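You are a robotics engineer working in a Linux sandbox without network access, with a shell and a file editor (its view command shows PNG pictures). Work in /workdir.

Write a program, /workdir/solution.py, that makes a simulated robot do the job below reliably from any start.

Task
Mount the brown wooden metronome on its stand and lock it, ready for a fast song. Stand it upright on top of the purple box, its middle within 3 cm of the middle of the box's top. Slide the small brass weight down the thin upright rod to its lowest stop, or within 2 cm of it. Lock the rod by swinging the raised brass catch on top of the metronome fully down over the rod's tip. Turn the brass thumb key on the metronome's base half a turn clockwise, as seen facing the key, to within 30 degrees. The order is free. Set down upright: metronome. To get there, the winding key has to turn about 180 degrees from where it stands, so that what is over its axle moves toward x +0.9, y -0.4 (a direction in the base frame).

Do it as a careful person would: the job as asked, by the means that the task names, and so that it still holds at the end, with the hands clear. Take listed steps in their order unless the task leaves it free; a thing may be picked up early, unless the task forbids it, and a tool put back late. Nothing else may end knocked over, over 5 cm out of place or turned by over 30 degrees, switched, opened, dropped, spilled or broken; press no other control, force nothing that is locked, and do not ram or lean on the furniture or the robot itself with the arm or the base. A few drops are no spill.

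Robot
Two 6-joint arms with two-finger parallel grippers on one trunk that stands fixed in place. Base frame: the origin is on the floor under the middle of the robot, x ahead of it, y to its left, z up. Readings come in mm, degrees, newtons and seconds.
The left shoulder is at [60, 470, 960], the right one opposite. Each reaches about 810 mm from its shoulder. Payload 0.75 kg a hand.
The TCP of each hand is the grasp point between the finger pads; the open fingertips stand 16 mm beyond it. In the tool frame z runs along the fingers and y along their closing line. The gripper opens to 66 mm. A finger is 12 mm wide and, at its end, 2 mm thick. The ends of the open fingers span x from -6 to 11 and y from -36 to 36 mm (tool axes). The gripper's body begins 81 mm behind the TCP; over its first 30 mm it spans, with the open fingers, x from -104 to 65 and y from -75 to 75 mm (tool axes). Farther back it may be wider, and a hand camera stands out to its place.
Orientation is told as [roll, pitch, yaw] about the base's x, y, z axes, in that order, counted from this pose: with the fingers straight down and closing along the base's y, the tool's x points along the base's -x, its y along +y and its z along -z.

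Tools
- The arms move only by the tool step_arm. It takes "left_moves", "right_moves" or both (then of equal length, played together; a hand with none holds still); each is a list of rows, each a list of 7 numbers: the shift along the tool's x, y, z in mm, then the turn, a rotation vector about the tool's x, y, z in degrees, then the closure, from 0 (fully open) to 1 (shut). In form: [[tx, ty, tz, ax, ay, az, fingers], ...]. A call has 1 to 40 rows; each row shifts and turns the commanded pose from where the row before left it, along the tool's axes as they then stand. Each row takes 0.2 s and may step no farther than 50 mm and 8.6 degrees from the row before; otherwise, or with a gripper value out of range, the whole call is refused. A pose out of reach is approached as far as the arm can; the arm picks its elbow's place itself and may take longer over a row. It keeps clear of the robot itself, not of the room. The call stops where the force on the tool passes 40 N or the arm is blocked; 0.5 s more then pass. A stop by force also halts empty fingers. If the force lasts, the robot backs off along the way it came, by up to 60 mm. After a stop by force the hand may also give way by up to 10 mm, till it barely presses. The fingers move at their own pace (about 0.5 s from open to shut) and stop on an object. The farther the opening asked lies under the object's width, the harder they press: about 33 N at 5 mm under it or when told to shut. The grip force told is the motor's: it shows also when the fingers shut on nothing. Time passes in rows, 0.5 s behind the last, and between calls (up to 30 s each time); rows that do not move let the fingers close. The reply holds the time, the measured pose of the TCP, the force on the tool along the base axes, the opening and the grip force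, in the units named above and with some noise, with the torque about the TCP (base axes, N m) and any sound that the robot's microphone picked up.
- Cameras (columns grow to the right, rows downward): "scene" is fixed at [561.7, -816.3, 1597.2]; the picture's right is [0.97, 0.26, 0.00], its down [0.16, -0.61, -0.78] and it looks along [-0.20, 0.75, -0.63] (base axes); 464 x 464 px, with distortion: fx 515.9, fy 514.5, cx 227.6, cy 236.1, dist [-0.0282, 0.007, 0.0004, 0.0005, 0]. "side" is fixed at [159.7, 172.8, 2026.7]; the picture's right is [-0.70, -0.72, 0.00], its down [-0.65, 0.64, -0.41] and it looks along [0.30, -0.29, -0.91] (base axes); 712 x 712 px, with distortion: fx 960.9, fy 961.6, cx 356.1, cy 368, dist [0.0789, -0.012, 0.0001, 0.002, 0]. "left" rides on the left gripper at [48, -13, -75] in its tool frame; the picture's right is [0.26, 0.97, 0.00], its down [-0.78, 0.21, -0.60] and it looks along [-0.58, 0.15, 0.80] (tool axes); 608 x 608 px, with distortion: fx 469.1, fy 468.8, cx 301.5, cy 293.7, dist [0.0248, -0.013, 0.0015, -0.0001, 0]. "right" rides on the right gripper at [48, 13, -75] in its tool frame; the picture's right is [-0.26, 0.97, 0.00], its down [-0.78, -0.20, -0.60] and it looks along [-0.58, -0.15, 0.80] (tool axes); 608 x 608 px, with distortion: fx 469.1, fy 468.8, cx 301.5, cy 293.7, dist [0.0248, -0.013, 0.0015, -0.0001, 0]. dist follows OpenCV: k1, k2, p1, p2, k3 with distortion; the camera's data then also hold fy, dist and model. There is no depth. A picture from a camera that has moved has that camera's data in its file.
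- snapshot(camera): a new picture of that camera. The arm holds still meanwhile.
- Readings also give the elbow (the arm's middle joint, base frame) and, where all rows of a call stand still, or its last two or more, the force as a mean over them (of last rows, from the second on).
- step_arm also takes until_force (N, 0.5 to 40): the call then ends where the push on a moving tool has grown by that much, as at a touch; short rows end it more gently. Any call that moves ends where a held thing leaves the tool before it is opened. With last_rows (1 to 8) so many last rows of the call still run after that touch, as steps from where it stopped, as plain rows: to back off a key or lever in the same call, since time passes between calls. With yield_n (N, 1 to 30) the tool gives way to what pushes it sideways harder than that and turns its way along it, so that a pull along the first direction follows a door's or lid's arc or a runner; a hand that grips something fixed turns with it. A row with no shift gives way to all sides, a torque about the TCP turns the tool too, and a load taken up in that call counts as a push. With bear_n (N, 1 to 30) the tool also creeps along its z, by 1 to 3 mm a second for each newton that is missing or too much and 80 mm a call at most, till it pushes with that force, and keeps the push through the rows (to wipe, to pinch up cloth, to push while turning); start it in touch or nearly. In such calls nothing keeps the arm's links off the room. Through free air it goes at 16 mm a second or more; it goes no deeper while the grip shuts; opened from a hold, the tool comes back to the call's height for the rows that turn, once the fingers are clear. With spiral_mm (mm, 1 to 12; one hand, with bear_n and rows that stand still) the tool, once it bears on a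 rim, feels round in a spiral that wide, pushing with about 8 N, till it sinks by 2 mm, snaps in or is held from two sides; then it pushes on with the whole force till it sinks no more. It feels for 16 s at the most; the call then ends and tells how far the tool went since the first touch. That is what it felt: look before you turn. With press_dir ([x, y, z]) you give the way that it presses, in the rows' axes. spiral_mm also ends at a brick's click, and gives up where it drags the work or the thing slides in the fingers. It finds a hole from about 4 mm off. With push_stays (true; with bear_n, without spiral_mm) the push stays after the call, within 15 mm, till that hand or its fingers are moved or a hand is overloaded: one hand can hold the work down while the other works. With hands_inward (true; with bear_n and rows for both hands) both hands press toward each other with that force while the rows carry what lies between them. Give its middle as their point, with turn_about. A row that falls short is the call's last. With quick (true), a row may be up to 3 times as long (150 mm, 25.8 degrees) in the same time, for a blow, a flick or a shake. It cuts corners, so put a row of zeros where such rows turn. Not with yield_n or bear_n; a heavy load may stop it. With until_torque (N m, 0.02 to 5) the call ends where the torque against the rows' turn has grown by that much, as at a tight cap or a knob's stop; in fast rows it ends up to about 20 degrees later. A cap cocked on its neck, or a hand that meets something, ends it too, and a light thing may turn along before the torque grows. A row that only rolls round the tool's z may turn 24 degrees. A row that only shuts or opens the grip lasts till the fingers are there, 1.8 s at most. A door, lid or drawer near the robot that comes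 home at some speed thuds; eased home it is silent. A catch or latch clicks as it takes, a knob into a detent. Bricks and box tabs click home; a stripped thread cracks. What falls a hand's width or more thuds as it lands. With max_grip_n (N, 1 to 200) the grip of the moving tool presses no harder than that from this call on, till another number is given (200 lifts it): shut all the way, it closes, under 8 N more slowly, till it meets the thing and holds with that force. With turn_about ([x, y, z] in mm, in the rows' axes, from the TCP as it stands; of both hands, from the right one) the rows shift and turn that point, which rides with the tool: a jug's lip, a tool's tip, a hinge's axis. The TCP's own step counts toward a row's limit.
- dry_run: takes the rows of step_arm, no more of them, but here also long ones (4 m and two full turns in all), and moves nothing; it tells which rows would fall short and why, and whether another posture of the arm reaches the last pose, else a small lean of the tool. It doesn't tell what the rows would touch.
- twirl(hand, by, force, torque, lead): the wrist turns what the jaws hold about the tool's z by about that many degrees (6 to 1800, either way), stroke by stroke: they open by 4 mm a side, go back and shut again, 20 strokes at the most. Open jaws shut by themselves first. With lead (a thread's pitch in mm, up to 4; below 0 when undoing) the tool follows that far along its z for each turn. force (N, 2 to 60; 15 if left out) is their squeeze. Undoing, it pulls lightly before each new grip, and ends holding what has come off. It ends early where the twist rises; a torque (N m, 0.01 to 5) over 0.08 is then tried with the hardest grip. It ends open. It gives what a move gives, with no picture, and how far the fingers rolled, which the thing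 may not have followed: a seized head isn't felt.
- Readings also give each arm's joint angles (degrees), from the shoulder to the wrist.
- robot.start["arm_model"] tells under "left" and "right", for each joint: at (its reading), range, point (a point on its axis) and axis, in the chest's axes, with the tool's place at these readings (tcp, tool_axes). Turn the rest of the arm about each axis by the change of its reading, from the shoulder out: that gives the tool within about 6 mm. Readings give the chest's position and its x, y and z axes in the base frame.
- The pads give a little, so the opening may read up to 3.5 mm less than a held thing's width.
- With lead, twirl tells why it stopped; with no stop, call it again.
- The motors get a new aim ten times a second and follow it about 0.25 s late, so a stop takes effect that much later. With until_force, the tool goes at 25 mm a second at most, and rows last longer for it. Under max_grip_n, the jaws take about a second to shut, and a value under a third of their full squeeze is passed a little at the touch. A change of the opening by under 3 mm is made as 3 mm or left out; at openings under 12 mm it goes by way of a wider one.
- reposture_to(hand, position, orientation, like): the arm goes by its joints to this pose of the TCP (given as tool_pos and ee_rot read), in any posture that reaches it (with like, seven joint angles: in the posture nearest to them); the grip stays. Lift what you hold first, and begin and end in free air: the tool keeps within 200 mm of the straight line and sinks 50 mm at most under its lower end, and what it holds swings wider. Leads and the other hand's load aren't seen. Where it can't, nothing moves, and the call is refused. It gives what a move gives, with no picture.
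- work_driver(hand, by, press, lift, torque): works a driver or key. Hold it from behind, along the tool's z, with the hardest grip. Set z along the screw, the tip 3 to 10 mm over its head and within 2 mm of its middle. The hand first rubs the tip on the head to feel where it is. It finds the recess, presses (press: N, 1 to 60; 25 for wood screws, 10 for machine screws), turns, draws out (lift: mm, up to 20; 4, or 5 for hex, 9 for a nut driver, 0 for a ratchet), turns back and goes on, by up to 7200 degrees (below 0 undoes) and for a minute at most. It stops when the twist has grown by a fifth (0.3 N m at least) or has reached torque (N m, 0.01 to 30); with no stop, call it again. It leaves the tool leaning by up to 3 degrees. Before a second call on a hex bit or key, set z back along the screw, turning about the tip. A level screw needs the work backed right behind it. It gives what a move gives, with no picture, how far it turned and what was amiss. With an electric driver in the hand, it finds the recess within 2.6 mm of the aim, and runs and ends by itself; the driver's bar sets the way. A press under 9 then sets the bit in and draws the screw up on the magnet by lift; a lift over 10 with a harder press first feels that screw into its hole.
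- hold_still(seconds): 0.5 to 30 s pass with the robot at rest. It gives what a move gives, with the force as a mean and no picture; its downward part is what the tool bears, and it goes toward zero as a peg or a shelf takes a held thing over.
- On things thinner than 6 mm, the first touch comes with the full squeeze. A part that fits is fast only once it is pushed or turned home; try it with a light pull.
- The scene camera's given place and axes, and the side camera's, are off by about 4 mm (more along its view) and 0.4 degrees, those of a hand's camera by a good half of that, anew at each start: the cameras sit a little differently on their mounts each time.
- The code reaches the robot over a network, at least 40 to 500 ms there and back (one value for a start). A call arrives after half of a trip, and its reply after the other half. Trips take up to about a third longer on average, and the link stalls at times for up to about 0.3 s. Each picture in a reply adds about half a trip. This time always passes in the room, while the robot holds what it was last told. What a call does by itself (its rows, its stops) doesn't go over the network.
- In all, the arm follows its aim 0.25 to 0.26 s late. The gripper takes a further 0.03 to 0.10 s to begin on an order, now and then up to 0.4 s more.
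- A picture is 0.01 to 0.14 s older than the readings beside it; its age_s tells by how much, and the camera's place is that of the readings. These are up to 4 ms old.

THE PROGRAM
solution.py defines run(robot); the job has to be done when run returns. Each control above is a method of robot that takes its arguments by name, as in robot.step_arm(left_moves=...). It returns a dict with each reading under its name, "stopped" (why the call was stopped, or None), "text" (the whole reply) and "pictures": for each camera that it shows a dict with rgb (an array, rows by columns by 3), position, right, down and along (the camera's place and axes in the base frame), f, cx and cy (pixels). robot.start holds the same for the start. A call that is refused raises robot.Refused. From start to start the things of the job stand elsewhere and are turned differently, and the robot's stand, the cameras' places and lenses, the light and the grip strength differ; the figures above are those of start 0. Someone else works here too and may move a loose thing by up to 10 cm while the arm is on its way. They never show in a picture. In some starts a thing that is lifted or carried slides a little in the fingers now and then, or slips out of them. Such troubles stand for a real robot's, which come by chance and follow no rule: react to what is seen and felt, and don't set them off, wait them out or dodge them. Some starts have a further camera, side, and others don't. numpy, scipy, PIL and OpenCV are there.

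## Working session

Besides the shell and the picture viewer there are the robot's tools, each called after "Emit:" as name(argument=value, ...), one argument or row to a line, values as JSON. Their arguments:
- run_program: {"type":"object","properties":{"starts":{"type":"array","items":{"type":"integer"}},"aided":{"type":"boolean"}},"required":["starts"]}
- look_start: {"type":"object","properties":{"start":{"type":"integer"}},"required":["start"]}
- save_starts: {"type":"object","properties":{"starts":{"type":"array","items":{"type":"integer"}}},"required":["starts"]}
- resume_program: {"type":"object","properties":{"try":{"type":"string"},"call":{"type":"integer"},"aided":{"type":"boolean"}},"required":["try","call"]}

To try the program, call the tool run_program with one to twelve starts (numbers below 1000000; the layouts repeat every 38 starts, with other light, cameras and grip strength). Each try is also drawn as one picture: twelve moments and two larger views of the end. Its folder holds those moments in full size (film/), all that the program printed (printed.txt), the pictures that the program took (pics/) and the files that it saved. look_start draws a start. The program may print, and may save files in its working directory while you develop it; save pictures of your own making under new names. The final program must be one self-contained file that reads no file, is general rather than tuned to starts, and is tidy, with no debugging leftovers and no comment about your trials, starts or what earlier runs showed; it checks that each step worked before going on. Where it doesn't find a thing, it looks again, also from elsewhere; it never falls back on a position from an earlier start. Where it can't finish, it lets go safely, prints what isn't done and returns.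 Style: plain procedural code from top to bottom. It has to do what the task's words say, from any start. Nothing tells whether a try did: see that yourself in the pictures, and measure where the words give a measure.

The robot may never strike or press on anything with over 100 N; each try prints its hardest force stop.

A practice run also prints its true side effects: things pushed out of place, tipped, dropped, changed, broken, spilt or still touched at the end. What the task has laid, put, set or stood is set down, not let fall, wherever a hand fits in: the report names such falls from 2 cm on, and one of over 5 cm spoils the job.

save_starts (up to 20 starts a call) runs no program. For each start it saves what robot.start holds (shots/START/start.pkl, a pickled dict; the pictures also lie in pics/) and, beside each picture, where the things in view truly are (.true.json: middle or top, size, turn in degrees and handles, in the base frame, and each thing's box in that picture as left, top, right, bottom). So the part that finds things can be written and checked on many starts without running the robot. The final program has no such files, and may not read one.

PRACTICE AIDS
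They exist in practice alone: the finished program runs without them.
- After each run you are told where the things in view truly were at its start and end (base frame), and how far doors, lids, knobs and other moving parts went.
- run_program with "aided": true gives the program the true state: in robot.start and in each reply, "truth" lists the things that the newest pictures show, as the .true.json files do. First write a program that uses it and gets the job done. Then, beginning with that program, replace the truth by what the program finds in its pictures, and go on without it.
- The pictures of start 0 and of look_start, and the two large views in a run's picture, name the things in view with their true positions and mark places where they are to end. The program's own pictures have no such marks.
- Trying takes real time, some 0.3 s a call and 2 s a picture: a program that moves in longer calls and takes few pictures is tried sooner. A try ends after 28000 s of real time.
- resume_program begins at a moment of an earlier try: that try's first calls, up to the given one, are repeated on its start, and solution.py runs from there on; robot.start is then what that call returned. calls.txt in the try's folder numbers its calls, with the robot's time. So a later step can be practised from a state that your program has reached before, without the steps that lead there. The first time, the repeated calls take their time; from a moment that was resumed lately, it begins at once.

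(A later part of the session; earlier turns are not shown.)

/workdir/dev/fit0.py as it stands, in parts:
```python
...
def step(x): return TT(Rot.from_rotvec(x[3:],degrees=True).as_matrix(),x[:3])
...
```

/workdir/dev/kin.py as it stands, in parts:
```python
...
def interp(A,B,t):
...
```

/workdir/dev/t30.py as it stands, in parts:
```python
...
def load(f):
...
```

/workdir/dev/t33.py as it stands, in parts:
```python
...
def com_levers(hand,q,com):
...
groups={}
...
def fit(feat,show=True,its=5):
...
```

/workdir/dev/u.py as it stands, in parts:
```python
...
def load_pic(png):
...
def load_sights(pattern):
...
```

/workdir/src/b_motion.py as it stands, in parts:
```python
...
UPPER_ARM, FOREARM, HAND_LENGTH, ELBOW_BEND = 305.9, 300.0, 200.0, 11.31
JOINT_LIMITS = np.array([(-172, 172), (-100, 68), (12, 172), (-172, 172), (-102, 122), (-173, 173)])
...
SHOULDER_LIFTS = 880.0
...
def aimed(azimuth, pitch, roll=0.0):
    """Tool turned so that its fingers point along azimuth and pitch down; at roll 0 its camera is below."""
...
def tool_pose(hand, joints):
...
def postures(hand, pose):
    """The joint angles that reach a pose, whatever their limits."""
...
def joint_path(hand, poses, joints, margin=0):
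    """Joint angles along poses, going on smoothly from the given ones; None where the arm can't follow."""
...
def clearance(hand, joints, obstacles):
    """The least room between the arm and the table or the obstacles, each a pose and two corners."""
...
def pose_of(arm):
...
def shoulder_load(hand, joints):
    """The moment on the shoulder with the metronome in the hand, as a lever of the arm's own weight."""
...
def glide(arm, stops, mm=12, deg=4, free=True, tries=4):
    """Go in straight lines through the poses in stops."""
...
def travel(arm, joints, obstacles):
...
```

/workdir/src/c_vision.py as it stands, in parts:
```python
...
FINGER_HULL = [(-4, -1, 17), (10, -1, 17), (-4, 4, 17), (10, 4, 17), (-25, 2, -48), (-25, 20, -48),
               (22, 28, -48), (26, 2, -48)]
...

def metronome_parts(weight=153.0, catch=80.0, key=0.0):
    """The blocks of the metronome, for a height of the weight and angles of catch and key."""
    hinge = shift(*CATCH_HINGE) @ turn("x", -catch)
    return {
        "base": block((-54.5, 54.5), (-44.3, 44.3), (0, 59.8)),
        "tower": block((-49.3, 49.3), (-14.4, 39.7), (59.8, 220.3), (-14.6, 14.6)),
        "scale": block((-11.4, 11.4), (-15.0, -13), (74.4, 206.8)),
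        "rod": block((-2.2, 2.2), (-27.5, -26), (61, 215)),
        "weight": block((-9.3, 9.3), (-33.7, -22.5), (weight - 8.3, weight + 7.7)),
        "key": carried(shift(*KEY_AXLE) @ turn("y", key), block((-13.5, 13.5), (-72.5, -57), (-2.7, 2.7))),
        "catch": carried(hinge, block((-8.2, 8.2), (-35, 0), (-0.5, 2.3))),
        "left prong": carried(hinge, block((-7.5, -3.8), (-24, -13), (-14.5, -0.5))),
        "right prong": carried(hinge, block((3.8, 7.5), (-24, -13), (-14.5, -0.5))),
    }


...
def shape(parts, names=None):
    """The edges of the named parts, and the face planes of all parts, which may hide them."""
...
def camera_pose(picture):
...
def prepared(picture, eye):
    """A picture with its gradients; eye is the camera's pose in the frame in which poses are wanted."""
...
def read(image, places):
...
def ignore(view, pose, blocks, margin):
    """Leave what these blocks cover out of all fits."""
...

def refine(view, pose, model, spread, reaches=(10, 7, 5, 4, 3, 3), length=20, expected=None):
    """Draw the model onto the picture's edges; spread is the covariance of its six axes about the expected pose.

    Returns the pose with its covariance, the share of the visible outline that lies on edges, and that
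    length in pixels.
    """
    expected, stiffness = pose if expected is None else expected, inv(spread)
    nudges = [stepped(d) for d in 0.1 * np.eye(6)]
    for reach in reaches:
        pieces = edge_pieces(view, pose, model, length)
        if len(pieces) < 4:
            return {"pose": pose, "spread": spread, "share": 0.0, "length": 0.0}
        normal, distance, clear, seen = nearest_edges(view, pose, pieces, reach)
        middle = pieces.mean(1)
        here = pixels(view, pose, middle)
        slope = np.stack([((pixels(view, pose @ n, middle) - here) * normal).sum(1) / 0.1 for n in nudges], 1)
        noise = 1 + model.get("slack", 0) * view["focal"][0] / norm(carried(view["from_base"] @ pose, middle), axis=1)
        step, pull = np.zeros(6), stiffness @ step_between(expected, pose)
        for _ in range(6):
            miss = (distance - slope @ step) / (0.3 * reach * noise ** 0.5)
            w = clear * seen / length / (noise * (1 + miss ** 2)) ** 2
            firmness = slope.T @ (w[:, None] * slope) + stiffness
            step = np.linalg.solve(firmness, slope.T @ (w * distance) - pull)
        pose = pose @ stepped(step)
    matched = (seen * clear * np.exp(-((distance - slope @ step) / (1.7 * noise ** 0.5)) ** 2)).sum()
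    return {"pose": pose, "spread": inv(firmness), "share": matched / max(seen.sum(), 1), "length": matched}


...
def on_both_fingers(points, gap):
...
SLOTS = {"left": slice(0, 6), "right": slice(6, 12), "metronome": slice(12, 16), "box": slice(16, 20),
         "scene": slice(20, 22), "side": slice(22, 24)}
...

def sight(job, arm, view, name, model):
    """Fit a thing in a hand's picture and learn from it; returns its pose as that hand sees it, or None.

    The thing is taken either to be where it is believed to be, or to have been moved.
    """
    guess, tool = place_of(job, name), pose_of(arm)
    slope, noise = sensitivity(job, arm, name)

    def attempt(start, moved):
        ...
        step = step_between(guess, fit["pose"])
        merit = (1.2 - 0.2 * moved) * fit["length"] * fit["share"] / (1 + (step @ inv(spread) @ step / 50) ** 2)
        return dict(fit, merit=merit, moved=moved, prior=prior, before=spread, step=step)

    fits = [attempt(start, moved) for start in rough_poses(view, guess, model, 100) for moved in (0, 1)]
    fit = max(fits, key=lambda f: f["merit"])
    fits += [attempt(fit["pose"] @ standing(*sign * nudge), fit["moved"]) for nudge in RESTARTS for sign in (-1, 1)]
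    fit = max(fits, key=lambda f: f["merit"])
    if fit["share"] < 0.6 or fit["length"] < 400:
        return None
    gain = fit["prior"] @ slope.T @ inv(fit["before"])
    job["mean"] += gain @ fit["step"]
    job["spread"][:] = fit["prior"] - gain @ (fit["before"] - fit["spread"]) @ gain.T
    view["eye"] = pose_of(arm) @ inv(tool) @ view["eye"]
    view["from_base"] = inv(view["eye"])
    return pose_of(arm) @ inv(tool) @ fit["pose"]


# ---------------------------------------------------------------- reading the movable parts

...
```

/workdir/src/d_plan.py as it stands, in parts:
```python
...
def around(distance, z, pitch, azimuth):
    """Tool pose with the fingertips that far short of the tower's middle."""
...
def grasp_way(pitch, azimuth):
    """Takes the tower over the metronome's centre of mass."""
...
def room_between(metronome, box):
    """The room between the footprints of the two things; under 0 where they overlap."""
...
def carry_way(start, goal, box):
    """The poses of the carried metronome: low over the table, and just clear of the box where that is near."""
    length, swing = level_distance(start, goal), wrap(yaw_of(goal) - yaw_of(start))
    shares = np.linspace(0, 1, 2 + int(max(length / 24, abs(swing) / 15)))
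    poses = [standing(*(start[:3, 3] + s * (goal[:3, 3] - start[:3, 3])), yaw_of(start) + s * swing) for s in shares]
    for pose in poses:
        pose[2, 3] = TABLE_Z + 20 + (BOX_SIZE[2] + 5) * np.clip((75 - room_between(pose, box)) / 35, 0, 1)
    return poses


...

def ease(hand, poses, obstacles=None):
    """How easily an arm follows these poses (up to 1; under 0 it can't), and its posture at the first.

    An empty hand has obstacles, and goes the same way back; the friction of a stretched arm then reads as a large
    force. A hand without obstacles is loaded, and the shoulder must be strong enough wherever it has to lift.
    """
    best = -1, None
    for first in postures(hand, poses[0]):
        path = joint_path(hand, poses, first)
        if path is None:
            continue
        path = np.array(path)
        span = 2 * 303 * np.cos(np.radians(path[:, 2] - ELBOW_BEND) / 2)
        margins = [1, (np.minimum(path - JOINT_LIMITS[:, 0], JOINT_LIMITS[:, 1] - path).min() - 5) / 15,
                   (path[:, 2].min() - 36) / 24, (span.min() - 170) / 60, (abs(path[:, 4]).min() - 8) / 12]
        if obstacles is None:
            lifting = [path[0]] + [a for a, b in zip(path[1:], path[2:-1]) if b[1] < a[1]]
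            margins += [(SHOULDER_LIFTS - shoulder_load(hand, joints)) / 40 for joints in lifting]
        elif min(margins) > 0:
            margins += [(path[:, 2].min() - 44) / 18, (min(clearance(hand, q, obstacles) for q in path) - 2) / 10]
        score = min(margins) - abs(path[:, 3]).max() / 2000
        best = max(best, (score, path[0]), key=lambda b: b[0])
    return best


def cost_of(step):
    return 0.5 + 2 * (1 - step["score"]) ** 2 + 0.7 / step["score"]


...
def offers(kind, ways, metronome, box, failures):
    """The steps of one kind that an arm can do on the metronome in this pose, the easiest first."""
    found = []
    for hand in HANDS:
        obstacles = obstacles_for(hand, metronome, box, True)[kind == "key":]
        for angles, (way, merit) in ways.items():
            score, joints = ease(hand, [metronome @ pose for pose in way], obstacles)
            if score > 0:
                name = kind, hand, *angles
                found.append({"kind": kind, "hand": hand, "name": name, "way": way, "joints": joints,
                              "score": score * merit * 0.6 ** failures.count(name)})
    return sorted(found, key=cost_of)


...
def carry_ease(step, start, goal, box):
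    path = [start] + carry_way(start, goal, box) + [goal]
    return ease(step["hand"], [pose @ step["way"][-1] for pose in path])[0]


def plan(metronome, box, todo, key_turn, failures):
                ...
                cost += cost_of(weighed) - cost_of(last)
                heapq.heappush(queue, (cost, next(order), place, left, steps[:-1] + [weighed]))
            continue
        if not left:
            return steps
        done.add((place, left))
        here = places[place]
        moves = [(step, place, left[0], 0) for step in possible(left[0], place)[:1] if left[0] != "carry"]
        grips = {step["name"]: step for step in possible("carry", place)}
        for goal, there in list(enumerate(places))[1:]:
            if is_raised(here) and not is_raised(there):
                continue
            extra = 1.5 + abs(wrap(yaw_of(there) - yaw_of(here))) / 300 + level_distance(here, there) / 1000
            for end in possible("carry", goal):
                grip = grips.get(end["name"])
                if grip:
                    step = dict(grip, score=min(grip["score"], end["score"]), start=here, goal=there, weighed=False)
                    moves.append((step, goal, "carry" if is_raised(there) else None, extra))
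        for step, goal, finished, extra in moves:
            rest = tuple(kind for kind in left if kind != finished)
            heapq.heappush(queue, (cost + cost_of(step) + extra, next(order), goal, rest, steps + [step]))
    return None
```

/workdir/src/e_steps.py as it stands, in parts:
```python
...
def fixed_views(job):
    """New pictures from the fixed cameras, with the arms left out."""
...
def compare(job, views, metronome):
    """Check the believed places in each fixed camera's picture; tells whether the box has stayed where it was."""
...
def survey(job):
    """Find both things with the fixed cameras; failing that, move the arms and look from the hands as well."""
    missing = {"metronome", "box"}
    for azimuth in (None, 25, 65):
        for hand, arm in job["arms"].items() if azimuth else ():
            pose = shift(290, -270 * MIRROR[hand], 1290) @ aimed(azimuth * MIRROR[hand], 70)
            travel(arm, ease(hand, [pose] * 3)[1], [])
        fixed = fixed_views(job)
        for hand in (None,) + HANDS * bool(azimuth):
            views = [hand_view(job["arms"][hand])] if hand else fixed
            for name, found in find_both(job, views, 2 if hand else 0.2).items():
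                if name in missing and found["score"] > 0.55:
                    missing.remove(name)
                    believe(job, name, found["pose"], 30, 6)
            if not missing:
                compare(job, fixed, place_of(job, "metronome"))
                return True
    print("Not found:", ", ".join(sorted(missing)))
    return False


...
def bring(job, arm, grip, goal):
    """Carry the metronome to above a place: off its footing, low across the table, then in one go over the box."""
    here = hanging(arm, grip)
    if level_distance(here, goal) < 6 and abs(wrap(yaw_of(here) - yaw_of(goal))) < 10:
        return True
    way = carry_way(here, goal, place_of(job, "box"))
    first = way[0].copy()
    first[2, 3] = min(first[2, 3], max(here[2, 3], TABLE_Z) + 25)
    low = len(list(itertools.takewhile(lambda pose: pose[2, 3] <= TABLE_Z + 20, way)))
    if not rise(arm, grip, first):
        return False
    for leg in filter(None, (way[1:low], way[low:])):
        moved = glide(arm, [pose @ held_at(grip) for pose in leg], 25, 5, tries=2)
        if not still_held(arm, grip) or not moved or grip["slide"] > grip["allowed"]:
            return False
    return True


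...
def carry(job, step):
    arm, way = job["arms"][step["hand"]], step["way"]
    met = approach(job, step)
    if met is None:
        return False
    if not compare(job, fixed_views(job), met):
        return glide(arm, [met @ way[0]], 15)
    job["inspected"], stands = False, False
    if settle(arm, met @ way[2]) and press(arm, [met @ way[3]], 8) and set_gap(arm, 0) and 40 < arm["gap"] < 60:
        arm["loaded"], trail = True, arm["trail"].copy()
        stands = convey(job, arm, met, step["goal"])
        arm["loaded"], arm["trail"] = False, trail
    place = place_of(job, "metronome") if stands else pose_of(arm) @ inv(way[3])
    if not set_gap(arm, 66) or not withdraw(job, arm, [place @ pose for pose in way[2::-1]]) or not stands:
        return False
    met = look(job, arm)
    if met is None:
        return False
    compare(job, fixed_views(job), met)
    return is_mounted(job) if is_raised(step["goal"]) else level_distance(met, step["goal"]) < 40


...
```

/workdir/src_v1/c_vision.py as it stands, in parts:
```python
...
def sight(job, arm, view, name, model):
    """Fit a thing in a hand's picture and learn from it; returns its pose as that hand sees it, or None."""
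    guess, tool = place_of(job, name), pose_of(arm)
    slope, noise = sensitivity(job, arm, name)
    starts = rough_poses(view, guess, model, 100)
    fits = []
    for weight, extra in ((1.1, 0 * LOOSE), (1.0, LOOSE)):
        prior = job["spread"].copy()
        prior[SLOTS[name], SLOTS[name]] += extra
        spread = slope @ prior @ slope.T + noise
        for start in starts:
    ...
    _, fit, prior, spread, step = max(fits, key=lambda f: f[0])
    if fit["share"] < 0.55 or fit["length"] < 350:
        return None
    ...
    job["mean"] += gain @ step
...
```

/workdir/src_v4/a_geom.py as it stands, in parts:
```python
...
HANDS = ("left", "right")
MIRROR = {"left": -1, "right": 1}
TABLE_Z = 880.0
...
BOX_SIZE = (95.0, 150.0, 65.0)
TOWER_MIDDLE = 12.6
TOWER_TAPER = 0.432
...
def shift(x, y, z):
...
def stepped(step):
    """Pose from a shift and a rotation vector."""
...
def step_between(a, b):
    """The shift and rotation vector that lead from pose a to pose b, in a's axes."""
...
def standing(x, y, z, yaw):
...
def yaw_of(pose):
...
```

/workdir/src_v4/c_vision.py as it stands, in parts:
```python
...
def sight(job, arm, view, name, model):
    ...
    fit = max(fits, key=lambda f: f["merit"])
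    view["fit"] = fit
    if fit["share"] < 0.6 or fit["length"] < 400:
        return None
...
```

```bash
cd /workdir/dev && cat > t34.py <<'EOF'
exec(open('t33.py').read().split("if __name__")[0])
np.set_printoptions(suppress=True, linewidth=220, precision=1)
for l in L: l['lev']=com_levers(l['hand'],l['read'],(0,0,-110))
fit(lambda l: np.diag(l['lev'])[:,1:5])
o=shift(0,0,170)
def e170(l): return step_between(o,stepped(l['e'])@o)
for l in groups[('025_start221','left')]: print(l['n'],l['read'].round(0),'lev5',round(l['lev'][4]*1000),'lev4',round(l['lev'][3]*1000),'chi',round(l['chi']),e170(l),l['true'][:3,3])
print(l['p'])
bad=sorted(groups.items(),key=lambda g:-np.mean([np.log1p(l['chi']/15) for l in g[1]]))
for k,ls in bad[:14]: print(k,[round(l['chi']) for l in ls],[round(l['lev'][4]*1000) for l in ls])
EOF
python t34.py
```

```text
chi pct [  4.7   8.3  15.3  33.7 105.1] cost 6844 
  coef [-0.4  0.2 -0.1 -2.2] 
  sd   [0.1 0.1 0.3 0.3] 
  offs sd [1.  0.6 0.7 2.7 1.3 2.1 0.8 0.9 1.5 0.1 0.1 0.1]
19 [  30.    4.  118.  103.   33. -119.] lev5 41 lev4 41 chi 279 [ 6.   6.2 -1.8 -0.8  0.2  9.8] [505. -20. 880.]
21 [  42.    9.  107.  105.   15. -110.] lev5 31 lev4 20 chi 69 [-3.  13.6 -6.9  0.7  0.6  3.4] [505. -20. 880.]
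23 [  38.    9.  106.   96.   24. -104.] lev5 24 lev4 33 chi 7 [-0.4  1.2 -1.1 -0.4  0.7 -0.2] [505. -20. 880.]
25 [  36.   12.  102.   90.   29. -100.] lev5 18 lev4 40 chi 4 [-0.3  1.7 -0.7 -0.8  0.7  0. ] [505. -20. 880.]
38 [ 28.   9. 126. -55. -45.  38.] lev5 -71 lev4 37 chi 8 [ 2.  -6.4  1.3  1.1  0.4  1. ] [505. -20. 880.]
40 [ 36.  15. 107. -60. -33.  50.] lev5 -58 lev4 37 chi 10 [ 1.5 -4.2 -0.   1.6  0.5  0.8] [505. -20. 880.]
56 [  9.   5. 130. -85. -68.  49.] lev5 -61 lev4 59 chi 12 [ 1.1 -7.1  5.7  0.   0.3 -0.8] [417.  59. 880.]
87 [ 86.  27.  73. -60.  92. 104.] lev5 18 lev4 -77 chi 12 [-1.   1.4  1.2 -0.1  0.3  0.1] [414.  61. 880.]
89 [ 76.  26.  72. -63.  87.  99.] lev5 10 lev4 -79 chi 5 [-0.6 -0.1  0.5  0.5  0.5  0.3] [414.  61. 880.]
108 [ 41. -21. 120. -62.  54.  82.] lev5 -13 lev4 -63 chi 2 [ 0.2  1.1 -0.7 -0.5 -0.1  0.3] [549. 377. 945.]
112 [ 43. -21. 120. -62.  56.  83.] lev5 -10 lev4 -65 chi 1 [-0.2  0.8 -0.5  0.1 -0.   0. ] [549. 377. 945.]
114 [ 32. -13. 111. -59.  48.  75.] lev5 -22 lev4 -57 chi 4 [ 0.6  0.9  0.5 -0.5 -0.1  0.5] [549. 377. 945.]
121 [ 43. -21. 120. -62.  57.  84.] lev5 -11 lev4 -66 chi 2 [-0.1  1.7 -0.7 -1.5 -0.1  0.3] [549. 377. 945.]
123 [ 59.  10. 145.  70. -81.  69.] lev5 -83 lev4 -35 chi 10 [-0.6 -0.4  2.3  0.5 -0.   0. ] [549. 377. 945.]
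125 [ 49.  12. 141.  61. -77.  70.] lev5 -83 lev4 -34 chi 5 [-0.3 -1.   1.5  0.5 -0.1  0.2] [549. 377. 945.]
136 [  55.   11.  144.   66.  -79. -111.] lev5 -83 lev4 -35 chi 18 [ 0.7 -0.1  2.9  0.5  0.2  0.7] [551. 376. 945.]
138 [ 43. -21. 120. -62.  57.  83.] lev5 -12 lev4 -66 chi 5 [-0.7  1.2  0.7 -0.5  0.1  1.7] [551. 376. 945.]
140 [ 32. -13. 110. -59.  49.  75.] lev5 -21 lev4 -57 chi 18 [-0.1 -1.  -0.8  0.   0.   3.1] [551. 376. 945.]
[-0.5 -0.9  0.7  2.9 -1.3 -3.7  1.9  2.  -2.8 -0.1 -0.2 -0.2]
('022_start131', 'left') [29, 213, 1, 146] [-21, -39, -26, -8]
('013_start89', 'left') [2, 76, 242, 3, 267, 23, 26, 38, 11, 13, 5, 4, 5, 3, 8, 7] [-12, -31, -21, -15, 14, 13, -3, 6, -2, -11, 0, -79, -79, -79, -3, -14]
('013_start80', 'left') [327, 27, 26, 19, 16, 63, 4, 15, 3, 5, 8, 27, 3, 18] [-72, -53, -64, -89, -88, -41, 26, 15, 26, -51, -49, -50, 24, 12]
('012_start46', 'left') [5, 18, 102, 2, 1, 17] [7, -12, 15, 10, -2, -56]
('012_start57', 'right') [1, 0, 1, 2, 36, 139] [19, 3, 3, 19, 12, 13]
('017_start131', 'left') [36, 0] [-18, -38]
('025_start221', 'left') [279, 69, 7, 4, 8, 10, 12, 12, 5, 2, 1, 4, 2, 10, 5, 18, 5, 18] [41, 31, 24, 18, -71, -58, -61, 18, 10, -13, -10, -22, -11, -83, -83, -83, -12, -21]
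('016_start80', 'left') [33, 5, 3, 31, 5, 13, 10] [29, 13, 12, 8, -42, -23, -44]
('018_start158', 'right') [10, 11, 8, 2, 5, 108, 1] [-59, -68, -69, 20, 9, 8, 6]
('012_start57', 'left') [10, 12, 73, 31, 11, 12, 12, 12, 6, 12, 5, 1, 6, 1, 3, 5, 8, 17] [35, 18, 30, 46, 38, 42, 50, -61, -40, -71, -45, -19, -47, -84, -83, -83, -45, -18]
('025_start204', 'right') [9, 5, 9, 4, 4, 3, 116, 8, 5] [31, 7, 9, -88, -85, -86, -65, -67, -8]
('013_start88', 'left') [4, 7, 23, 11, 117, 6, 7, 10, 1, 4, 7, 2, 8] [50, 41, -90, -88, -47, 26, 10, 20, -49, -46, -47, 20, 9]
('016_start111', 'right') [8, 10, 7, 0, 1, 9, 2, 13, 28, 51] [-19, -43, -42, 45, 38, 42, 35, -64, -67, -21]
('013_start82', 'left') [33, 28, 4, 2, 4, 1, 3, 6, 7, 21, 12, 20] [-71, -62, -56, -41, -53, -39, -51, -86, -86, -86, -45, -57]
```

```bash
cd /workdir/dev && cat > t35.py <<'EOF'
exec(open('u.py').read())
np.set_printoptions(suppress=True, linewidth=220, precision=1)
S={s['n']:s for s in load_sights('025_start221')}; s=S[25]
M={m['n']:m for m in pickle.load(open('/workdir/runs/025_start221/moves.pkl','rb'))}
p0=load_pic('/workdir/runs/025_start221/pics/000_left.png')
pic=load_pic(glob.glob('/workdir/runs/027_start221/pics/*left.png')[0]); p25=load_pic(s['file'])
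told=inv(tool_pose('left',s['read']))@camera_pose(p25)
print('told',told[:3,3])
q=joint_path('left',[camera_pose(pic)@inv(told)],M[28]['read'],-8)[0]
print('read 24',M[24]['read'],'25',s['read'],'\n28 move',M[28]['read'],'28 pic',q, 'offs',M[28]['offsets'])
print('tool diff',step_between(tool_pose('left',M[28]['read']),tool_pose('left',q)))
print('24 vs 25',step_between(tool_pose('left',M[24]['read']),tool_pose('left',s['read'])))
print('way2',around(42,181,20,-180)[:3,3], 'in met', (inv(s['pose'])@tool_pose('left',q+M[28]['offsets']))[:3,3])
print(open('/workdir/runs/025_start221/log.txt').read().split('#28 ')[1][:150])
EOF
python t35.py; cat /workdir/runs/027_start221/pics/041_left.json | head -30
```

```text
told [ 47.6 -12.2 -75.1]
read 24 [  35.9   12.1  102.    90.8   29.1 -100.6] 25 [  35.9   12.1  101.9   90.5   29.2 -100.3] 
28 move [ 39.4  16.8  91.4  79.1  28.  -87.3] 28 pic [ 39.4  16.8  91.3  78.8  27.9 -87.1] offs [-0.8 -0.3 -1.  -0.7 -0.8 -0.7]
tool diff [-0.3 -0.2  0.2 -0.   0.1  0.1]
24 vs 25 [ 0.1 -0.3 -0.2  0.1  0.1  0.1]
way2 [ -0.   66.9 194. ] in met [ -0.6  65.9 194.1]
t=82.0 l 5r f=[-13  10  -1] gap=65.9 z=1064 q=[ 39  17  91  79  28 -87] | M [505 -20 993] y25 t0 B [550 382] w=45.0 c=-0.0 k=-0.0 p=-0.0  
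  #29 t=84.
{"position": [414.6, 99.7, 1047.3], "right": [0.856, 0.4426, -0.267], "down": [0.1135, 0.343, 0.9325], "along": [0.5043, -0.8286, 0.2433], "f": 469.1, "cx": 301.5, "cy": 293.7, "fy": 468.8, "dist": [0.0248, -0.013, 0.0015, -0.0001, 0], "model": "radial", "age_s": 0.047}
```

```bash
cd /workdir && python - <<'EOF'
def sub(f,a,b):
    s=open('src/'+f).read()
    assert s.count(a)==1,(f,a,s.count(a))
    open('src/'+f,'w').write(s.replace(a,b))
sub('c_vision.py','''def refine(view, pose''','''def sharers(places, normal, lengths):
    """For each piece, how many pieces lie on the same stretch of the picture's edge, itself included."""
    apart = places - places[:, None]
    across = abs((apart * normal[:, None]).sum(2))
    overlap = np.maximum(0, 1 - norm(apart, axis=2) / np.maximum(lengths[:, None] / 0.8, 1))
    return (overlap * (across < 2) * (abs(normal @ normal.T) > 0.98)).sum(1)


def refine(view, pose''')
sub('c_vision.py','''    matched = (seen * clear''','''    seen = seen / sharers(here + normal * distance[:, None], normal, seen)
    matched = (seen * clear''')
sub('e_steps.py','''    if not compare(job, fixed_views(job), met):
        return glide(arm, [met @ way[0]], 15)
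    job["inspected"], stands = False, False
''','''    seen = inv(pose_of(arm)) @ met
    box_stayed = compare(job, fixed_views(job), met)
    met = pose_of(arm) @ seen
    if not box_stayed:
        return glide(arm, [met @ way[0]], 15)
    job["inspected"], stands = False, False
''')
EOF
cd dev; cat > t36.py <<'EOF'
# replay logged looks with and without the overlap discount
exec(open('t33.py').read().split("if __name__")[0])
for l in L: l['lev']=com_levers(l['hand'],l['read'],(0,0,-110))
c=fit(lambda l: np.diag(l['lev'])[:,1:5],False)
ref={(l['run'],l['n']):l for l in L}
part=int(sys.argv[1]); runs=sorted({l['run'] for l in L})[part::2]; out=[]
_sh=sharers
src=open('/workdir/src/c_vision.py').read()
a='    if fit["share"] < 0.6 or fit["length"] < 400:'
exec(src[src.index('def sight('):src.index('# ---------------------------------------------------------------- reading the mov')].replace(a,'    view["fit"] = fit\n'+a))
for run in runs:
    moved={int(x.split()[1][1:]) for x in open(f'/workdir/runs/{run}/log.txt') if x.startswith('sight') and ' moved' in x}
    for r in load_sights(run):
        l=ref.get((run,r['n']))
        if l is None or len(r['mean'])!=24 or (l['length']>1100 and r['n'] not in moved and l['chi']<30): continue
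        res=[]
        for sharers in (lambda p,n,s: 1,_sh):
            job={'mean':r['mean'].copy(),'spread':r['spread'].copy()}
            arm={'hand':r['hand'],'read':r['read'],'offsets':job['mean'][SLOTS[r['hand']]]}
            eye=pose_of(arm)@r['mount']; v=prepared(load_pic(r['file']),eye); ignore(v,pose_of(arm),on_both_fingers(FINGER_HULL,r['gap']),3)
            m=sight(job,arm,v,'metronome',shape(metronome_parts(**r['parts']))); f=v['fit']
            o=shift(0,0,170); want=l['cam']@inv(stepped(l['e']))
            res.append((m is not None,f['moved'],f['share'],f['length'],step_between(want@o,inv(eye)@f['pose']@o)))
        out.append((run,r['n'],res))
pickle.dump(out,open(f'rep{part}.pkl','wb'))
EOF
cat > t37.py <<'EOF'
import pickle,numpy as np
np.set_printoptions(suppress=True, linewidth=220, precision=1)
R=[x for p in (0,1) for x in pickle.load(open(f'rep{p}.pkl','rb'))]
print(len(R))
for i in (0,1):
    e=np.array([np.linalg.norm(r[2][i][4][:3]) for r in R]); y=np.array([abs(r[2][i][4][5]) for r in R])
    print('ok',sum(r[2][i][0] for r in R),'moved',sum(r[2][i][1] for r in R),'err',np.percentile(e,[50,90,97,100]),'yaw',np.percentile(y,[50,90,97,100]),'len',np.percentile([r[2][i][3] for r in R],[0,2,10]),'share',np.percentile([100*r[2][i][2] for r in R],[0,2,10]))
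for run,n,(a,b) in R:
    if a[1] or b[1] or not b[0] or np.linalg.norm(b[4][:3])>9: print(run,n,*[f"{'ok' if x[0] else 'NO'} m{x[1]} {x[2]:.2f}/{x[3]:.0f} {x[4][[0,1,2,5]]}" for x in (a,b)],sep=' | ')
EOF
export OMP_NUM_THREADS=1; (timeout 560 python t36.py 0 & timeout 560 python t36.py 1; wait) 2>&1 | tail -5; python t37.py
```

```text
208
ok 208 moved 41 err [ 1.7  5.4  7.7 15.6] yaw [ 1.   4.4  7.8 10. ] len [431.1 512.4 600. ] share [64.7 74.9 77.9]
ok 208 moved 15 err [1.7 4.3 6.4 9.2] yaw [0.8 2.5 4.4 8. ] len [424.5 502.  567.4] share [69.6 72.9 79.9]
012_start57 | 44 | ok m1 0.83/1397 [ 3.8 -0.3 -1.5 -0.9] | ok m1 0.83/1294 [ 3.8 -0.3 -1.5 -0.9]
012_start57 | 67 | ok m1 0.93/823 [ 2.4  0.6 -1.2  3.3] | ok m0 0.96/604 [ 0.7 -0.9 -1.   0.7]
012_start57 | 89 | ok m1 0.87/2019 [-0.1  0.6  0.  -1.9] | ok m1 0.87/1554 [-0.1  0.6  0.  -1.9]
012_start69 | 40 | ok m1 0.84/1833 [-0.7 -0.5 -0.3  2.1] | ok m1 0.85/1463 [-0.7 -0.5 -0.3  2.1]
013_start101 | 19 | ok m1 0.78/1578 [ 2.6  0.2  1.5 -3. ] | ok m0 0.84/908 [-0.9  0.5  0.8  1.4]
013_start82 | 19 | ok m1 0.93/834 [-0.5  2.2 -0.6 -0.6] | ok m0 0.89/568 [-1.9 -0.5  0.1 -2.3]
013_start89 | 21 | ok m1 0.96/882 [-3.6  1.3  1.6 -4. ] | ok m0 0.96/625 [-0.6 -0.9  2.1  0.6]
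013_start89 | 23 | ok m1 0.95/860 [-6.5  1.   0.9 -8. ] | ok m0 0.97/616 [-3.9  1.1 -0.6 -3.9]
013_start89 | 45 | ok m1 0.81/2122 [1.5 1.3 0.1 1.9] | ok m1 0.85/1338 [2.1 1.8 0.2 0.6]
016_start111 | 60 | ok m1 0.93/905 [ 1.8  4.7 -1.7  2.4] | ok m0 0.91/613 [ 0.6 -1.   0.7  1.1]
016_start111 | 83 | ok m1 0.82/1708 [-0.1  3.1  3.1 -2. ] | ok m1 0.82/1331 [-0.1  3.1  3.1 -2. ]
016_start80 | 21 | ok m1 0.81/957 [ 2.4  0.5  0.5 -1. ] | ok m1 0.82/861 [ 2.4  0.5  0.5 -1. ]
017_start131 | 19 | ok m1 0.86/1189 [ 0.1 -0.2  0.2 -3.6] | ok m1 0.95/1009 [ 2.7 -0.1 -0.3  0.7]
018_start158 | 19 | ok m1 0.94/866 [ 0.6  2.1 -0.8  1. ] | ok m0 0.88/577 [-1.8 -1.6  0.1 -2.8]
018_start158 | 21 | ok m1 0.93/866 [ 4.   3.6 -0.9  5.3] | ok m0 0.92/604 [ 1.2  1.3 -0.6  1. ]
022_start131 | 19 | ok m1 0.87/1193 [ 1.2  0.2  0.3 -2.6] | ok m1 0.95/992 [ 3.5  0.5 -0.2  1.1]
022_start131 | 21 | ok m1 0.97/888 [-6.1  2.7 -0.3 -7.6] | ok m0 0.98/627 [-2.9 -0.2  0.7 -2.6]
022_start131 | 37 | ok m1 0.96/832 [-3.7  1.3 -2.  -7.9] | ok m0 0.94/590 [-1.6 -2.6 -1.  -4.5]
022_start144 | 20 | ok m1 0.80/1786 [ 4.9 -2.3  1.  -4.8] | ok m0 0.85/1068 [ 2.4 -1.4  0.5 -0.2]
022_start146 | 20 | ok m1 0.95/889 [0.5 3.7 0.1 0. ] | ok m0 0.96/647 [-0.8  1.7  0.3 -1.8]
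025_start203 | 44 | ok m1 0.97/847 [-4.   2.5 -0.9 -4.1] | ok m0 0.97/604 [-1.4 -1.5  1.3 -0.5]
025_start203 | 46 | ok m1 0.95/887 [-6.2  1.4  0.  -7.8] | ok m0 0.97/633 [-3.9  1.7 -1.3 -4.1]
025_start203 | 63 | ok m1 0.95/870 [-0.6  1.3 -1.1 -0.6] | ok m0 0.96/620 [ 1.8 -0.9 -0.6  2.9]
012_start46 | 21 | ok m1 0.89/830 [-1.6  1.   0.2 -2.4] | ok m0 0.91/601 [-0.2  1.6 -1.2 -0.2]
012_start46 | 40 | ok m1 0.87/1496 [-0.7 -0.1 -1.  -0.1] | ok m1 0.88/1236 [-0.7 -0.1 -1.  -0.1]
012_start74 | 21 | ok m1 0.94/936 [-1.8  4.8 -1.7 -2.2] | ok m0 0.95/644 [-0.5  2.3 -1.4 -0.4]
013_start107 | 37 | ok m1 0.93/823 [-1.3 -0.4  3.5 -4.7] | ok m0 0.93/591 [ 0.8 -1.7  3.8 -1.2]
013_start80 | 19 | ok m1 0.78/661 [-9.1  9.  -4.1  7.4] | ok m1 0.89/544 [ 0.3  7.4 -3.  -0. ]
013_start80 | 21 | ok m1 0.79/1664 [-0.8  1.5 -1.3 -1.7] | ok m1 0.80/1260 [-0.8  1.5 -1.3 -1.7]
013_start80 | 57 | ok m0 0.72/1011 [ 4.9 -0.8  7.7 -0.8] | ok m0 0.73/793 [ 4.9 -0.8  7.7 -0.8]
013_start88 | 80 | ok m1 0.75/1566 [ 2.  -1.3  2.4 -2.8] | ok m0 0.73/884 [ 1.1 -1.3  2.1 -2.1]
013_start88 | 103 | ok m1 0.85/2085 [0.9 0.2 0.1 1.2] | ok m1 0.86/1559 [0.9 0.2 0.1 1.2]
016_start82 | 19 | ok m1 0.93/848 [ 0.1  2.7 -0.7 -0. ] | ok m0 0.90/572 [-1.8 -0.5  0.1 -2.4]
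016_start95 | 42 | ok m1 0.86/2637 [-0.2 -0.1  0.7  0.8] | ok m1 0.86/2129 [-0.2 -0.1  0.7  0.8]
017_start115 | 19 | ok m1 0.96/924 [ 1.   5.1 -2.3  1.2] | ok m0 0.96/647 [-0.5  0.7 -0.6 -0.5]
018_start153 | 19 | ok m1 0.97/935 [ 0.8  1.7 -0.9  1.4] | ok m0 0.97/660 [ 0.1  0.7 -0.8  0.4]
022_start145 | 37 | ok m1 0.91/832 [-2.1  3.8  3.2 -5.7] | ok m0 0.96/600 [ 2.5 -0.1  2.6  0.3]
022_start148 | 63 | ok m1 0.83/2191 [ 0.6 -0.9  0.8  2.1] | ok m0 0.79/1482 [ 1.2 -0.1  0.9  0.1]
025_start204 | 84 | ok m1 0.84/2066 [-0.2  2.  -0.6  1.8] | ok m0 0.82/1524 [ 0.3  0.6 -0.7 -1. ]
025_start221 | 19 | ok m1 0.94/801 [ 6.1  4.2 -0.6  9.9] | ok m0 0.95/533 [ 1.1 -2.1  0.8  0.9]
025_start221 | 21 | ok m1 0.91/810 [-3.  13.7 -6.8  3.5] | ok m1 0.90/790 [-0.4  3.  -2.3 -0.3]
025_start221 | 23 | ok m1 0.93/827 [-0.6  2.1 -1.6 -0.2] | ok m1 0.92/580 [ 0.2  2.8 -1.9  2.8]
```

```bash
cd /workdir && grep -n PLAN runs/025_start203/log.txt | cut -c1-200; cd dev; cat > t38.py <<'EOF'
exec(open('u.py').read())
np.set_printoptions(suppress=True, linewidth=220, precision=1)
S={s['n']:s for s in load_sights('025_start203')}; s=S[20]
M={m['n']:m for m in pickle.load(open('/workdir/runs/025_start203/moves.pkl','rb'))}
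import re
pl=[l for l in open('/workdir/runs/025_start203/log.txt') if l.startswith('PLAN carry')][0]
x,y,yaw=map(float,re.search(r'tab\[\s*(\S+)\s+(\S+?)\s*\](-?\d+)',pl).groups())
goal=standing(x,y,880,yaw); box=standing(*s['mean'][16:20])
q26=M[26]['read']+M[26]['offsets']; q=M[27]['read']+M[27]['offsets']
held=inv(s['pose'])@tool_pose('right',q26); here=tool_pose('right',q)@inv(held)
print(held[:3,3],grasp_way(0,0)[-1][:3,3],step_between(grasp_way(0,0)[-1],held))
for h in (held,grasp_way(0,0)[-1]):
  j=q
  for p in carry_way(here,goal,box):
    P=postures('right',p@h)
    if P: j=min(P,key=lambda a:abs(a-j).sum())
    print(p[:3,3],round(yaw_of(p)),j if P else None)
EOF
python t38.py
```

```text
5:PLAN catch:r30@-45(0.8) | M [423   4 993] y25 t0 B [552 290] w=45.0 c=80.0 k=-0.0
23:PLAN carry:r0@0->tab[420.  74.]-80(0.6) carry:l30@0->box[559. 286.]-80(1.0) weight:l30@0(1.0) key:l0@0(0.9) | M [423   4 993] y25 t0 B [552 290] w=45.0 c=-0.0 k=-0.0 p=-0.0
57:PLAN carry:l30@-180->tab[431.   4.]83(1.0) carry:l30@90->box[559. 287.]-142(0.7) weight:l30@0(1.0) key:l0@0(0.9) | M [423   5 993] y25 t0 B [552 290] w=44.9 c=-0.0 k=0.0 p=-0.2
93:PLAN carry:r30@0->tab[426.   7.]-90(0.8) carry:l30@0->box[557. 289.]-90(1.0) weight:l30@0(1.0) key:l0@0(1.0) | M [419   5 993] y15 t0 B [552 290] w=29.4 c=-0.0 k=0.0 p=-0.2
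126:PLAN carry:l20@0->box[557. 289.]-85(0.9) weight:l30@0(1.0) key:l0@0(1.0) | M [417  12 993] y-88 t0 B [552 290] w=29.3 c=-0.0 k=0.0 p=0.3
163:PLAN weight:l30@0(1.0) key:l0@0(1.0) | M [ 549  287 1057] y-88 t0 B [552 290] w=29.2 c=-0.0 k=0.0 p=-0.1
183:PLAN key:l0@0(1.0) | M [ 549  287 1057] y-88 t0 B [552 290] w=-0.0 c=-0.0 k=0.0 p=0.3
202:PLAN weight:l30@0(1.0) | M [ 551  286 1057] y-88 t0 B [552 290] w=-0.0 c=-0.0 k=179.2 p=0.4
[  0.6 -15.4 185.5] [ -0.  -14.9 187. ] [ 1.5 -0.6 -0.5 -0.1  0.1 -0. ]
[429.8   4.4 900. ] 26 [  31.2   42.5   58.    90.9   84.6 -100.6]
[428.5  13.1 900. ] 12 [  33.3   32.7   75.6   96.7   70.3 -109.5]
[427.3  21.8 900. ] -1 [  37.1   25.4   88.1  107.1   55.7 -118.7]
[426.1  30.5 900. ] -14 [  42.8   20.4   96.2  124.2   41.6 -132.3]
[424.9  39.2 900. ] -27 [  49.9   18.   100.   153.7   30.6 -157. ]
[423.7  47.9 900. ] -40 [ 57.5  18.7  99.   16.5 -28.5 -14.6]
[422.4  56.6 900. ] -54 [ 64.5  22.4  93.   51.2 -37.  -44.8]
[421.2  65.3 900. ] -67 [ 70.   29.1  81.9  71.5 -50.1 -62.3]
[420.  74. 900.] -80 [ 73.7  38.9  64.6  83.5 -64.3 -75.1]
[429.8   4.4 900. ] 26 [  31.2   42.2   58.3   91.    84.4 -100.6]
[428.5  13.1 900. ] 12 [  33.4   32.4   75.8   96.9   70.1 -109.5]
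[427.3  21.8 900. ] -1 [  37.3   25.2   88.1  107.2   55.5 -118.7]
[426.1  30.5 900. ] -14 [  42.9   20.3   96.2  124.4   41.4 -132.4]
[424.9  39.2 900. ] -27 [  50.    18.    99.8  154.1   30.3 -157.3]
[423.7  47.9 900. ] -40 [ 57.7  18.7  98.7  17.2 -28.4 -15.2]
[422.4  56.6 900. ] -54 [ 64.6  22.5  92.6  51.7 -37.1 -45.3]
[421.2  65.3 900. ] -67 [ 70.   29.2  81.4  71.7 -50.2 -62.7]
[420.  74. 900.] -80 [ 73.7  39.1  64.   83.6 -64.4 -75.5]
```

```bash
cd /workdir && python - <<'EOF'
def sub(f,a,b):
    s=open('src/'+f).read()
    assert s.count(a)==1,(f,a,s.count(a))
    open('src/'+f,'w').write(s.replace(a,b))
s=open('src/d_plan.py').read()
a=s.index('def ease('); b=s.index('def cost_of')
s=s[:a]+'''def ease(hand, flip, poses, obstacles=None):
    """How easily an arm follows these poses with its wrist flipped or not: up to 1, and under 0 where it can't.

    An empty hand has obstacles, and goes the same way back; the friction of a stretched arm then reads as a large
    force. A hand without obstacles is loaded, and the shoulder must be strong enough wherever it has to lift.
    """
    first = postures(hand, poses[0])
    path = joint_path(hand, poses, first[flip]) if first else None
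    if path is None:
        return -1
    path = np.array(path)
    span = 2 * 303 * np.cos(np.radians(path[:, 2] - ELBOW_BEND) / 2)
    margins = [1, (np.minimum(path - JOINT_LIMITS[:, 0], JOINT_LIMITS[:, 1] - path).min() - 5) / 15,
               (path[:, 2].min() - 36) / 24, (span.min() - 170) / 60, ((path[:, 4] * (-1) ** flip).min() - 8) / 12]
    if obstacles is None:
        lifting = [path[0]] + [a for a, b in zip(path[1:], path[2:-1]) if b[1] < a[1]]
        margins += [(SHOULDER_LIFTS - shoulder_load(hand, joints)) / 40 for joints in lifting]
    elif min(margins) > 0:
        margins += [(path[:, 2].min() - 44) / 18, (min(clearance(hand, q, obstacles) for q in path) - 2) / 10]
    return min(margins) - abs(path[:, 3]).max() / 2000


'''+s[b:]
open('src/d_plan.py','w').write(s)
sub('d_plan.py','''        for angles, (way, merit) in ways.items():
            score, joints = ease(hand, [metronome @ pose for pose in way], obstacles)
            if score > 0:
                name = kind, hand, *angles
                found.append({"kind": kind, "hand": hand, "name": name, "way": way, "joints": joints,
                              "score": score * merit * 0.6 ** failures.count(name)})
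''','''        for angles, (way, merit) in ways.items():
            name, poses = (kind, hand, *angles), [metronome @ pose for pose in way]
            for flip, joints in enumerate(postures(hand, poses[0])):
                score = ease(hand, flip, poses, obstacles) * merit * 0.6 ** failures.count(name)
                if score > 0:
                    found.append({"kind": kind, "hand": hand, "name": name, "way": way, "flip": flip,
                                  "joints": joints, "score": score})
''')
sub('d_plan.py','''    return ease(step["hand"], [pose @ step["way"][-1] for pose in path])[0]''','''    return ease(step["hand"], step["flip"], [pose @ step["way"][-1] for pose in path])''')
sub('d_plan.py','''grips = {step["name"]: step for''','''grips = {(step["name"], step["flip"]): step for''')
sub('d_plan.py','''grips.get(end["name"])''','''grips.get((end["name"], end["flip"]))''')
sub('e_steps.py','''travel(arm, ease(hand, [pose] * 3)[1], [])''','''travel(arm, postures(hand, pose)[0], [])''')
sub('d_plan.py','''    """The poses of the carried metronome: low over the table, and just clear of the box where that is near."""''',
'''    """The poses of the carried metronome: low over the table, half way up near the box, and just clear over it."""''')
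sub('d_plan.py','''        pose[2, 3] = TABLE_Z + 20 + (BOX_SIZE[2] + 5) * np.clip((75 - room_between(pose, box)) / 35, 0, 1)
''','''        heights = BOX_SIZE[2] + 25, HALF_WAY_UP, HALF_WAY_UP, 20
        pose[2, 3] = TABLE_Z + np.interp(room_between(pose, box), (33, 48, 74, 90), heights)
''')
sub('a_geom.py','''TOWER_MIDDLE =''','''HALF_WAY_UP = 40.0
TOWER_MIDDLE =''')
sub('e_steps.py','''    """Carry the metronome to above a place: off its footing, low across the table, then in one go over the box."""''',
'''    """Carry the metronome to above a place, checking the grip after lifting, before the box and at the end."""''')
sub('e_steps.py','''max(here[2, 3], TABLE_Z) + 25)
    low = len(list(itertools.takewhile(lambda pose: pose[2, 3] <= TABLE_Z + 20, way)))''','''max(here[2, 3], TABLE_Z) + HALF_WAY_UP)
    low = len(list(itertools.takewhile(lambda pose: pose[2, 3] <= TABLE_Z + HALF_WAY_UP, way)))''')
sub('c_vision.py','fit["length"] < 400','fit["length"] < 350')
EOF
sed -i 's/fit\["length"\] < 400/fit["length"] < 350/' mk.sh; ./mk.sh; cd dev; export OMP_NUM_THREADS=1
python - <<'EOF'
exec(open('u.py').read())
np.set_printoptions(suppress=True, precision=0)
for hand in HANDS:
    for az in (25,65): print(hand,az,postures(hand,shift(290, -270 * MIRROR[hand], 1290) @ aimed(az * MIRROR[hand], 70)))
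EOF
(python t13.py 0 > /tmp/q0.txt & python t13.py 1 > /tmp/q1.txt; wait); sort -n /tmp/p0.txt /tmp/p1.txt | sed 's/ [0-9.]*$//' > /tmp/p; sort -n /tmp/q0.txt /tmp/q1.txt | sed 's/ [0-9.]*$//' > /tmp/q; diff /tmp/p /tmp/q | grep '^[<>]' | cut -c1-170; cat /tmp/q0.txt /tmp/q1.txt | awk '{print $NF}' | sort -n | tail -3
```

```text
left 25 [array([ 46.,  -6.,  51.,  -8., 116.,  16.]), array([  46.,   -6.,   51.,  172., -116., -164.])]
left 65 [array([ 34.,  -5.,  50.,  11., 118., -24.]), array([  34.,   -5.,   50., -169., -118.,  156.])]
right 25 [array([ 46.,  -6.,  51.,  -8., 116.,  16.]), array([  46.,   -6.,   51.,  172., -116., -164.])]
right 65 [array([ 34.,  -5.,  50.,  11., 118., -24.]), array([  34.,   -5.,   50., -169., -118.,  156.])]
<  0  -22 cat:r30@0(0.9) | car:r0@0>B-22(0.9) wei:r20@0(0.9) key:r0@0(1.0)
>  0  -22 cat:r30@0(0.9) | car:r0@0>B-22(0.8) wei:r20@0(0.9) key:r0@0(1.0)
< 13   25 cat:r30@-45(0.8) | car:r0@0>420,76,-80(0.8) car:l30@0>B-80(1.0) wei:l30@0(1.0) key:l0@0(0.9)
> 13   25 cat:r30@-45(0.8) | car:l30@-180>423,4,70(1.0) car:l30@90>B-140(0.7) wei:l30@0(1.0) key:l0@0(0.9)
< 15  -94 cat:r30@0(0.9) | car:r0@0>B-49(0.9) wei:r20@0(0.9) key:r0@0(1.0)
> 15  -94 cat:r30@0(0.9) | car:r10@0>B-49(0.9) wei:r20@0(0.9) key:r0@0(1.0)
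< 18  145 cat:r40@-180(0.8) | car:r40@-180>415,-52,175(0.9) car:l10@0>B-155(0.9) wei:l20@0(0.9) key:l0@0(1.0)
> 18  145 cat:r40@-180(0.8) | car:r40@-180>415,-52,-170(0.9) car:l20@0>B-140(0.9) wei:l30@0(1.0) key:l0@0(1.0)
< 25  -42 cat:r40@0(1.0) | car:r40@0>409,-12,-87(0.9) car:l0@0>B-102(0.9) wei:l10@0(0.9) key:l0@0(1.0)
> 25  -42 cat:r40@0(1.0) | car:r40@0>409,-12,-87(0.9) car:l0@0>B-102(0.8) wei:l10@0(0.9) key:l0@0(1.0)
< 27  -39 cat:l0@-90(0.4) | car:l40@-90>B-54(0.3) wei:l20@0(0.8) key:r0@0(0.7)
> 27  -39 cat:l0@-90(0.4) | car:l40@-90>B-54(0.6) wei:l20@0(0.8) key:r0@0(0.7)
< 35   81 cat:r30@-135(0.8) | car:r0@-180>420,11,156(0.9) car:l0@0>B-144(0.9) wei:l10@0(0.9) key:l0@0(1.0)
> 35   81 cat:r30@-135(0.8) | car:r30@-90>420,-33,6(0.7) car:r0@0>B-39(0.5) wei:r10@0(0.5) key:r0@0(1.0)
17.1
20.1
22.5
```

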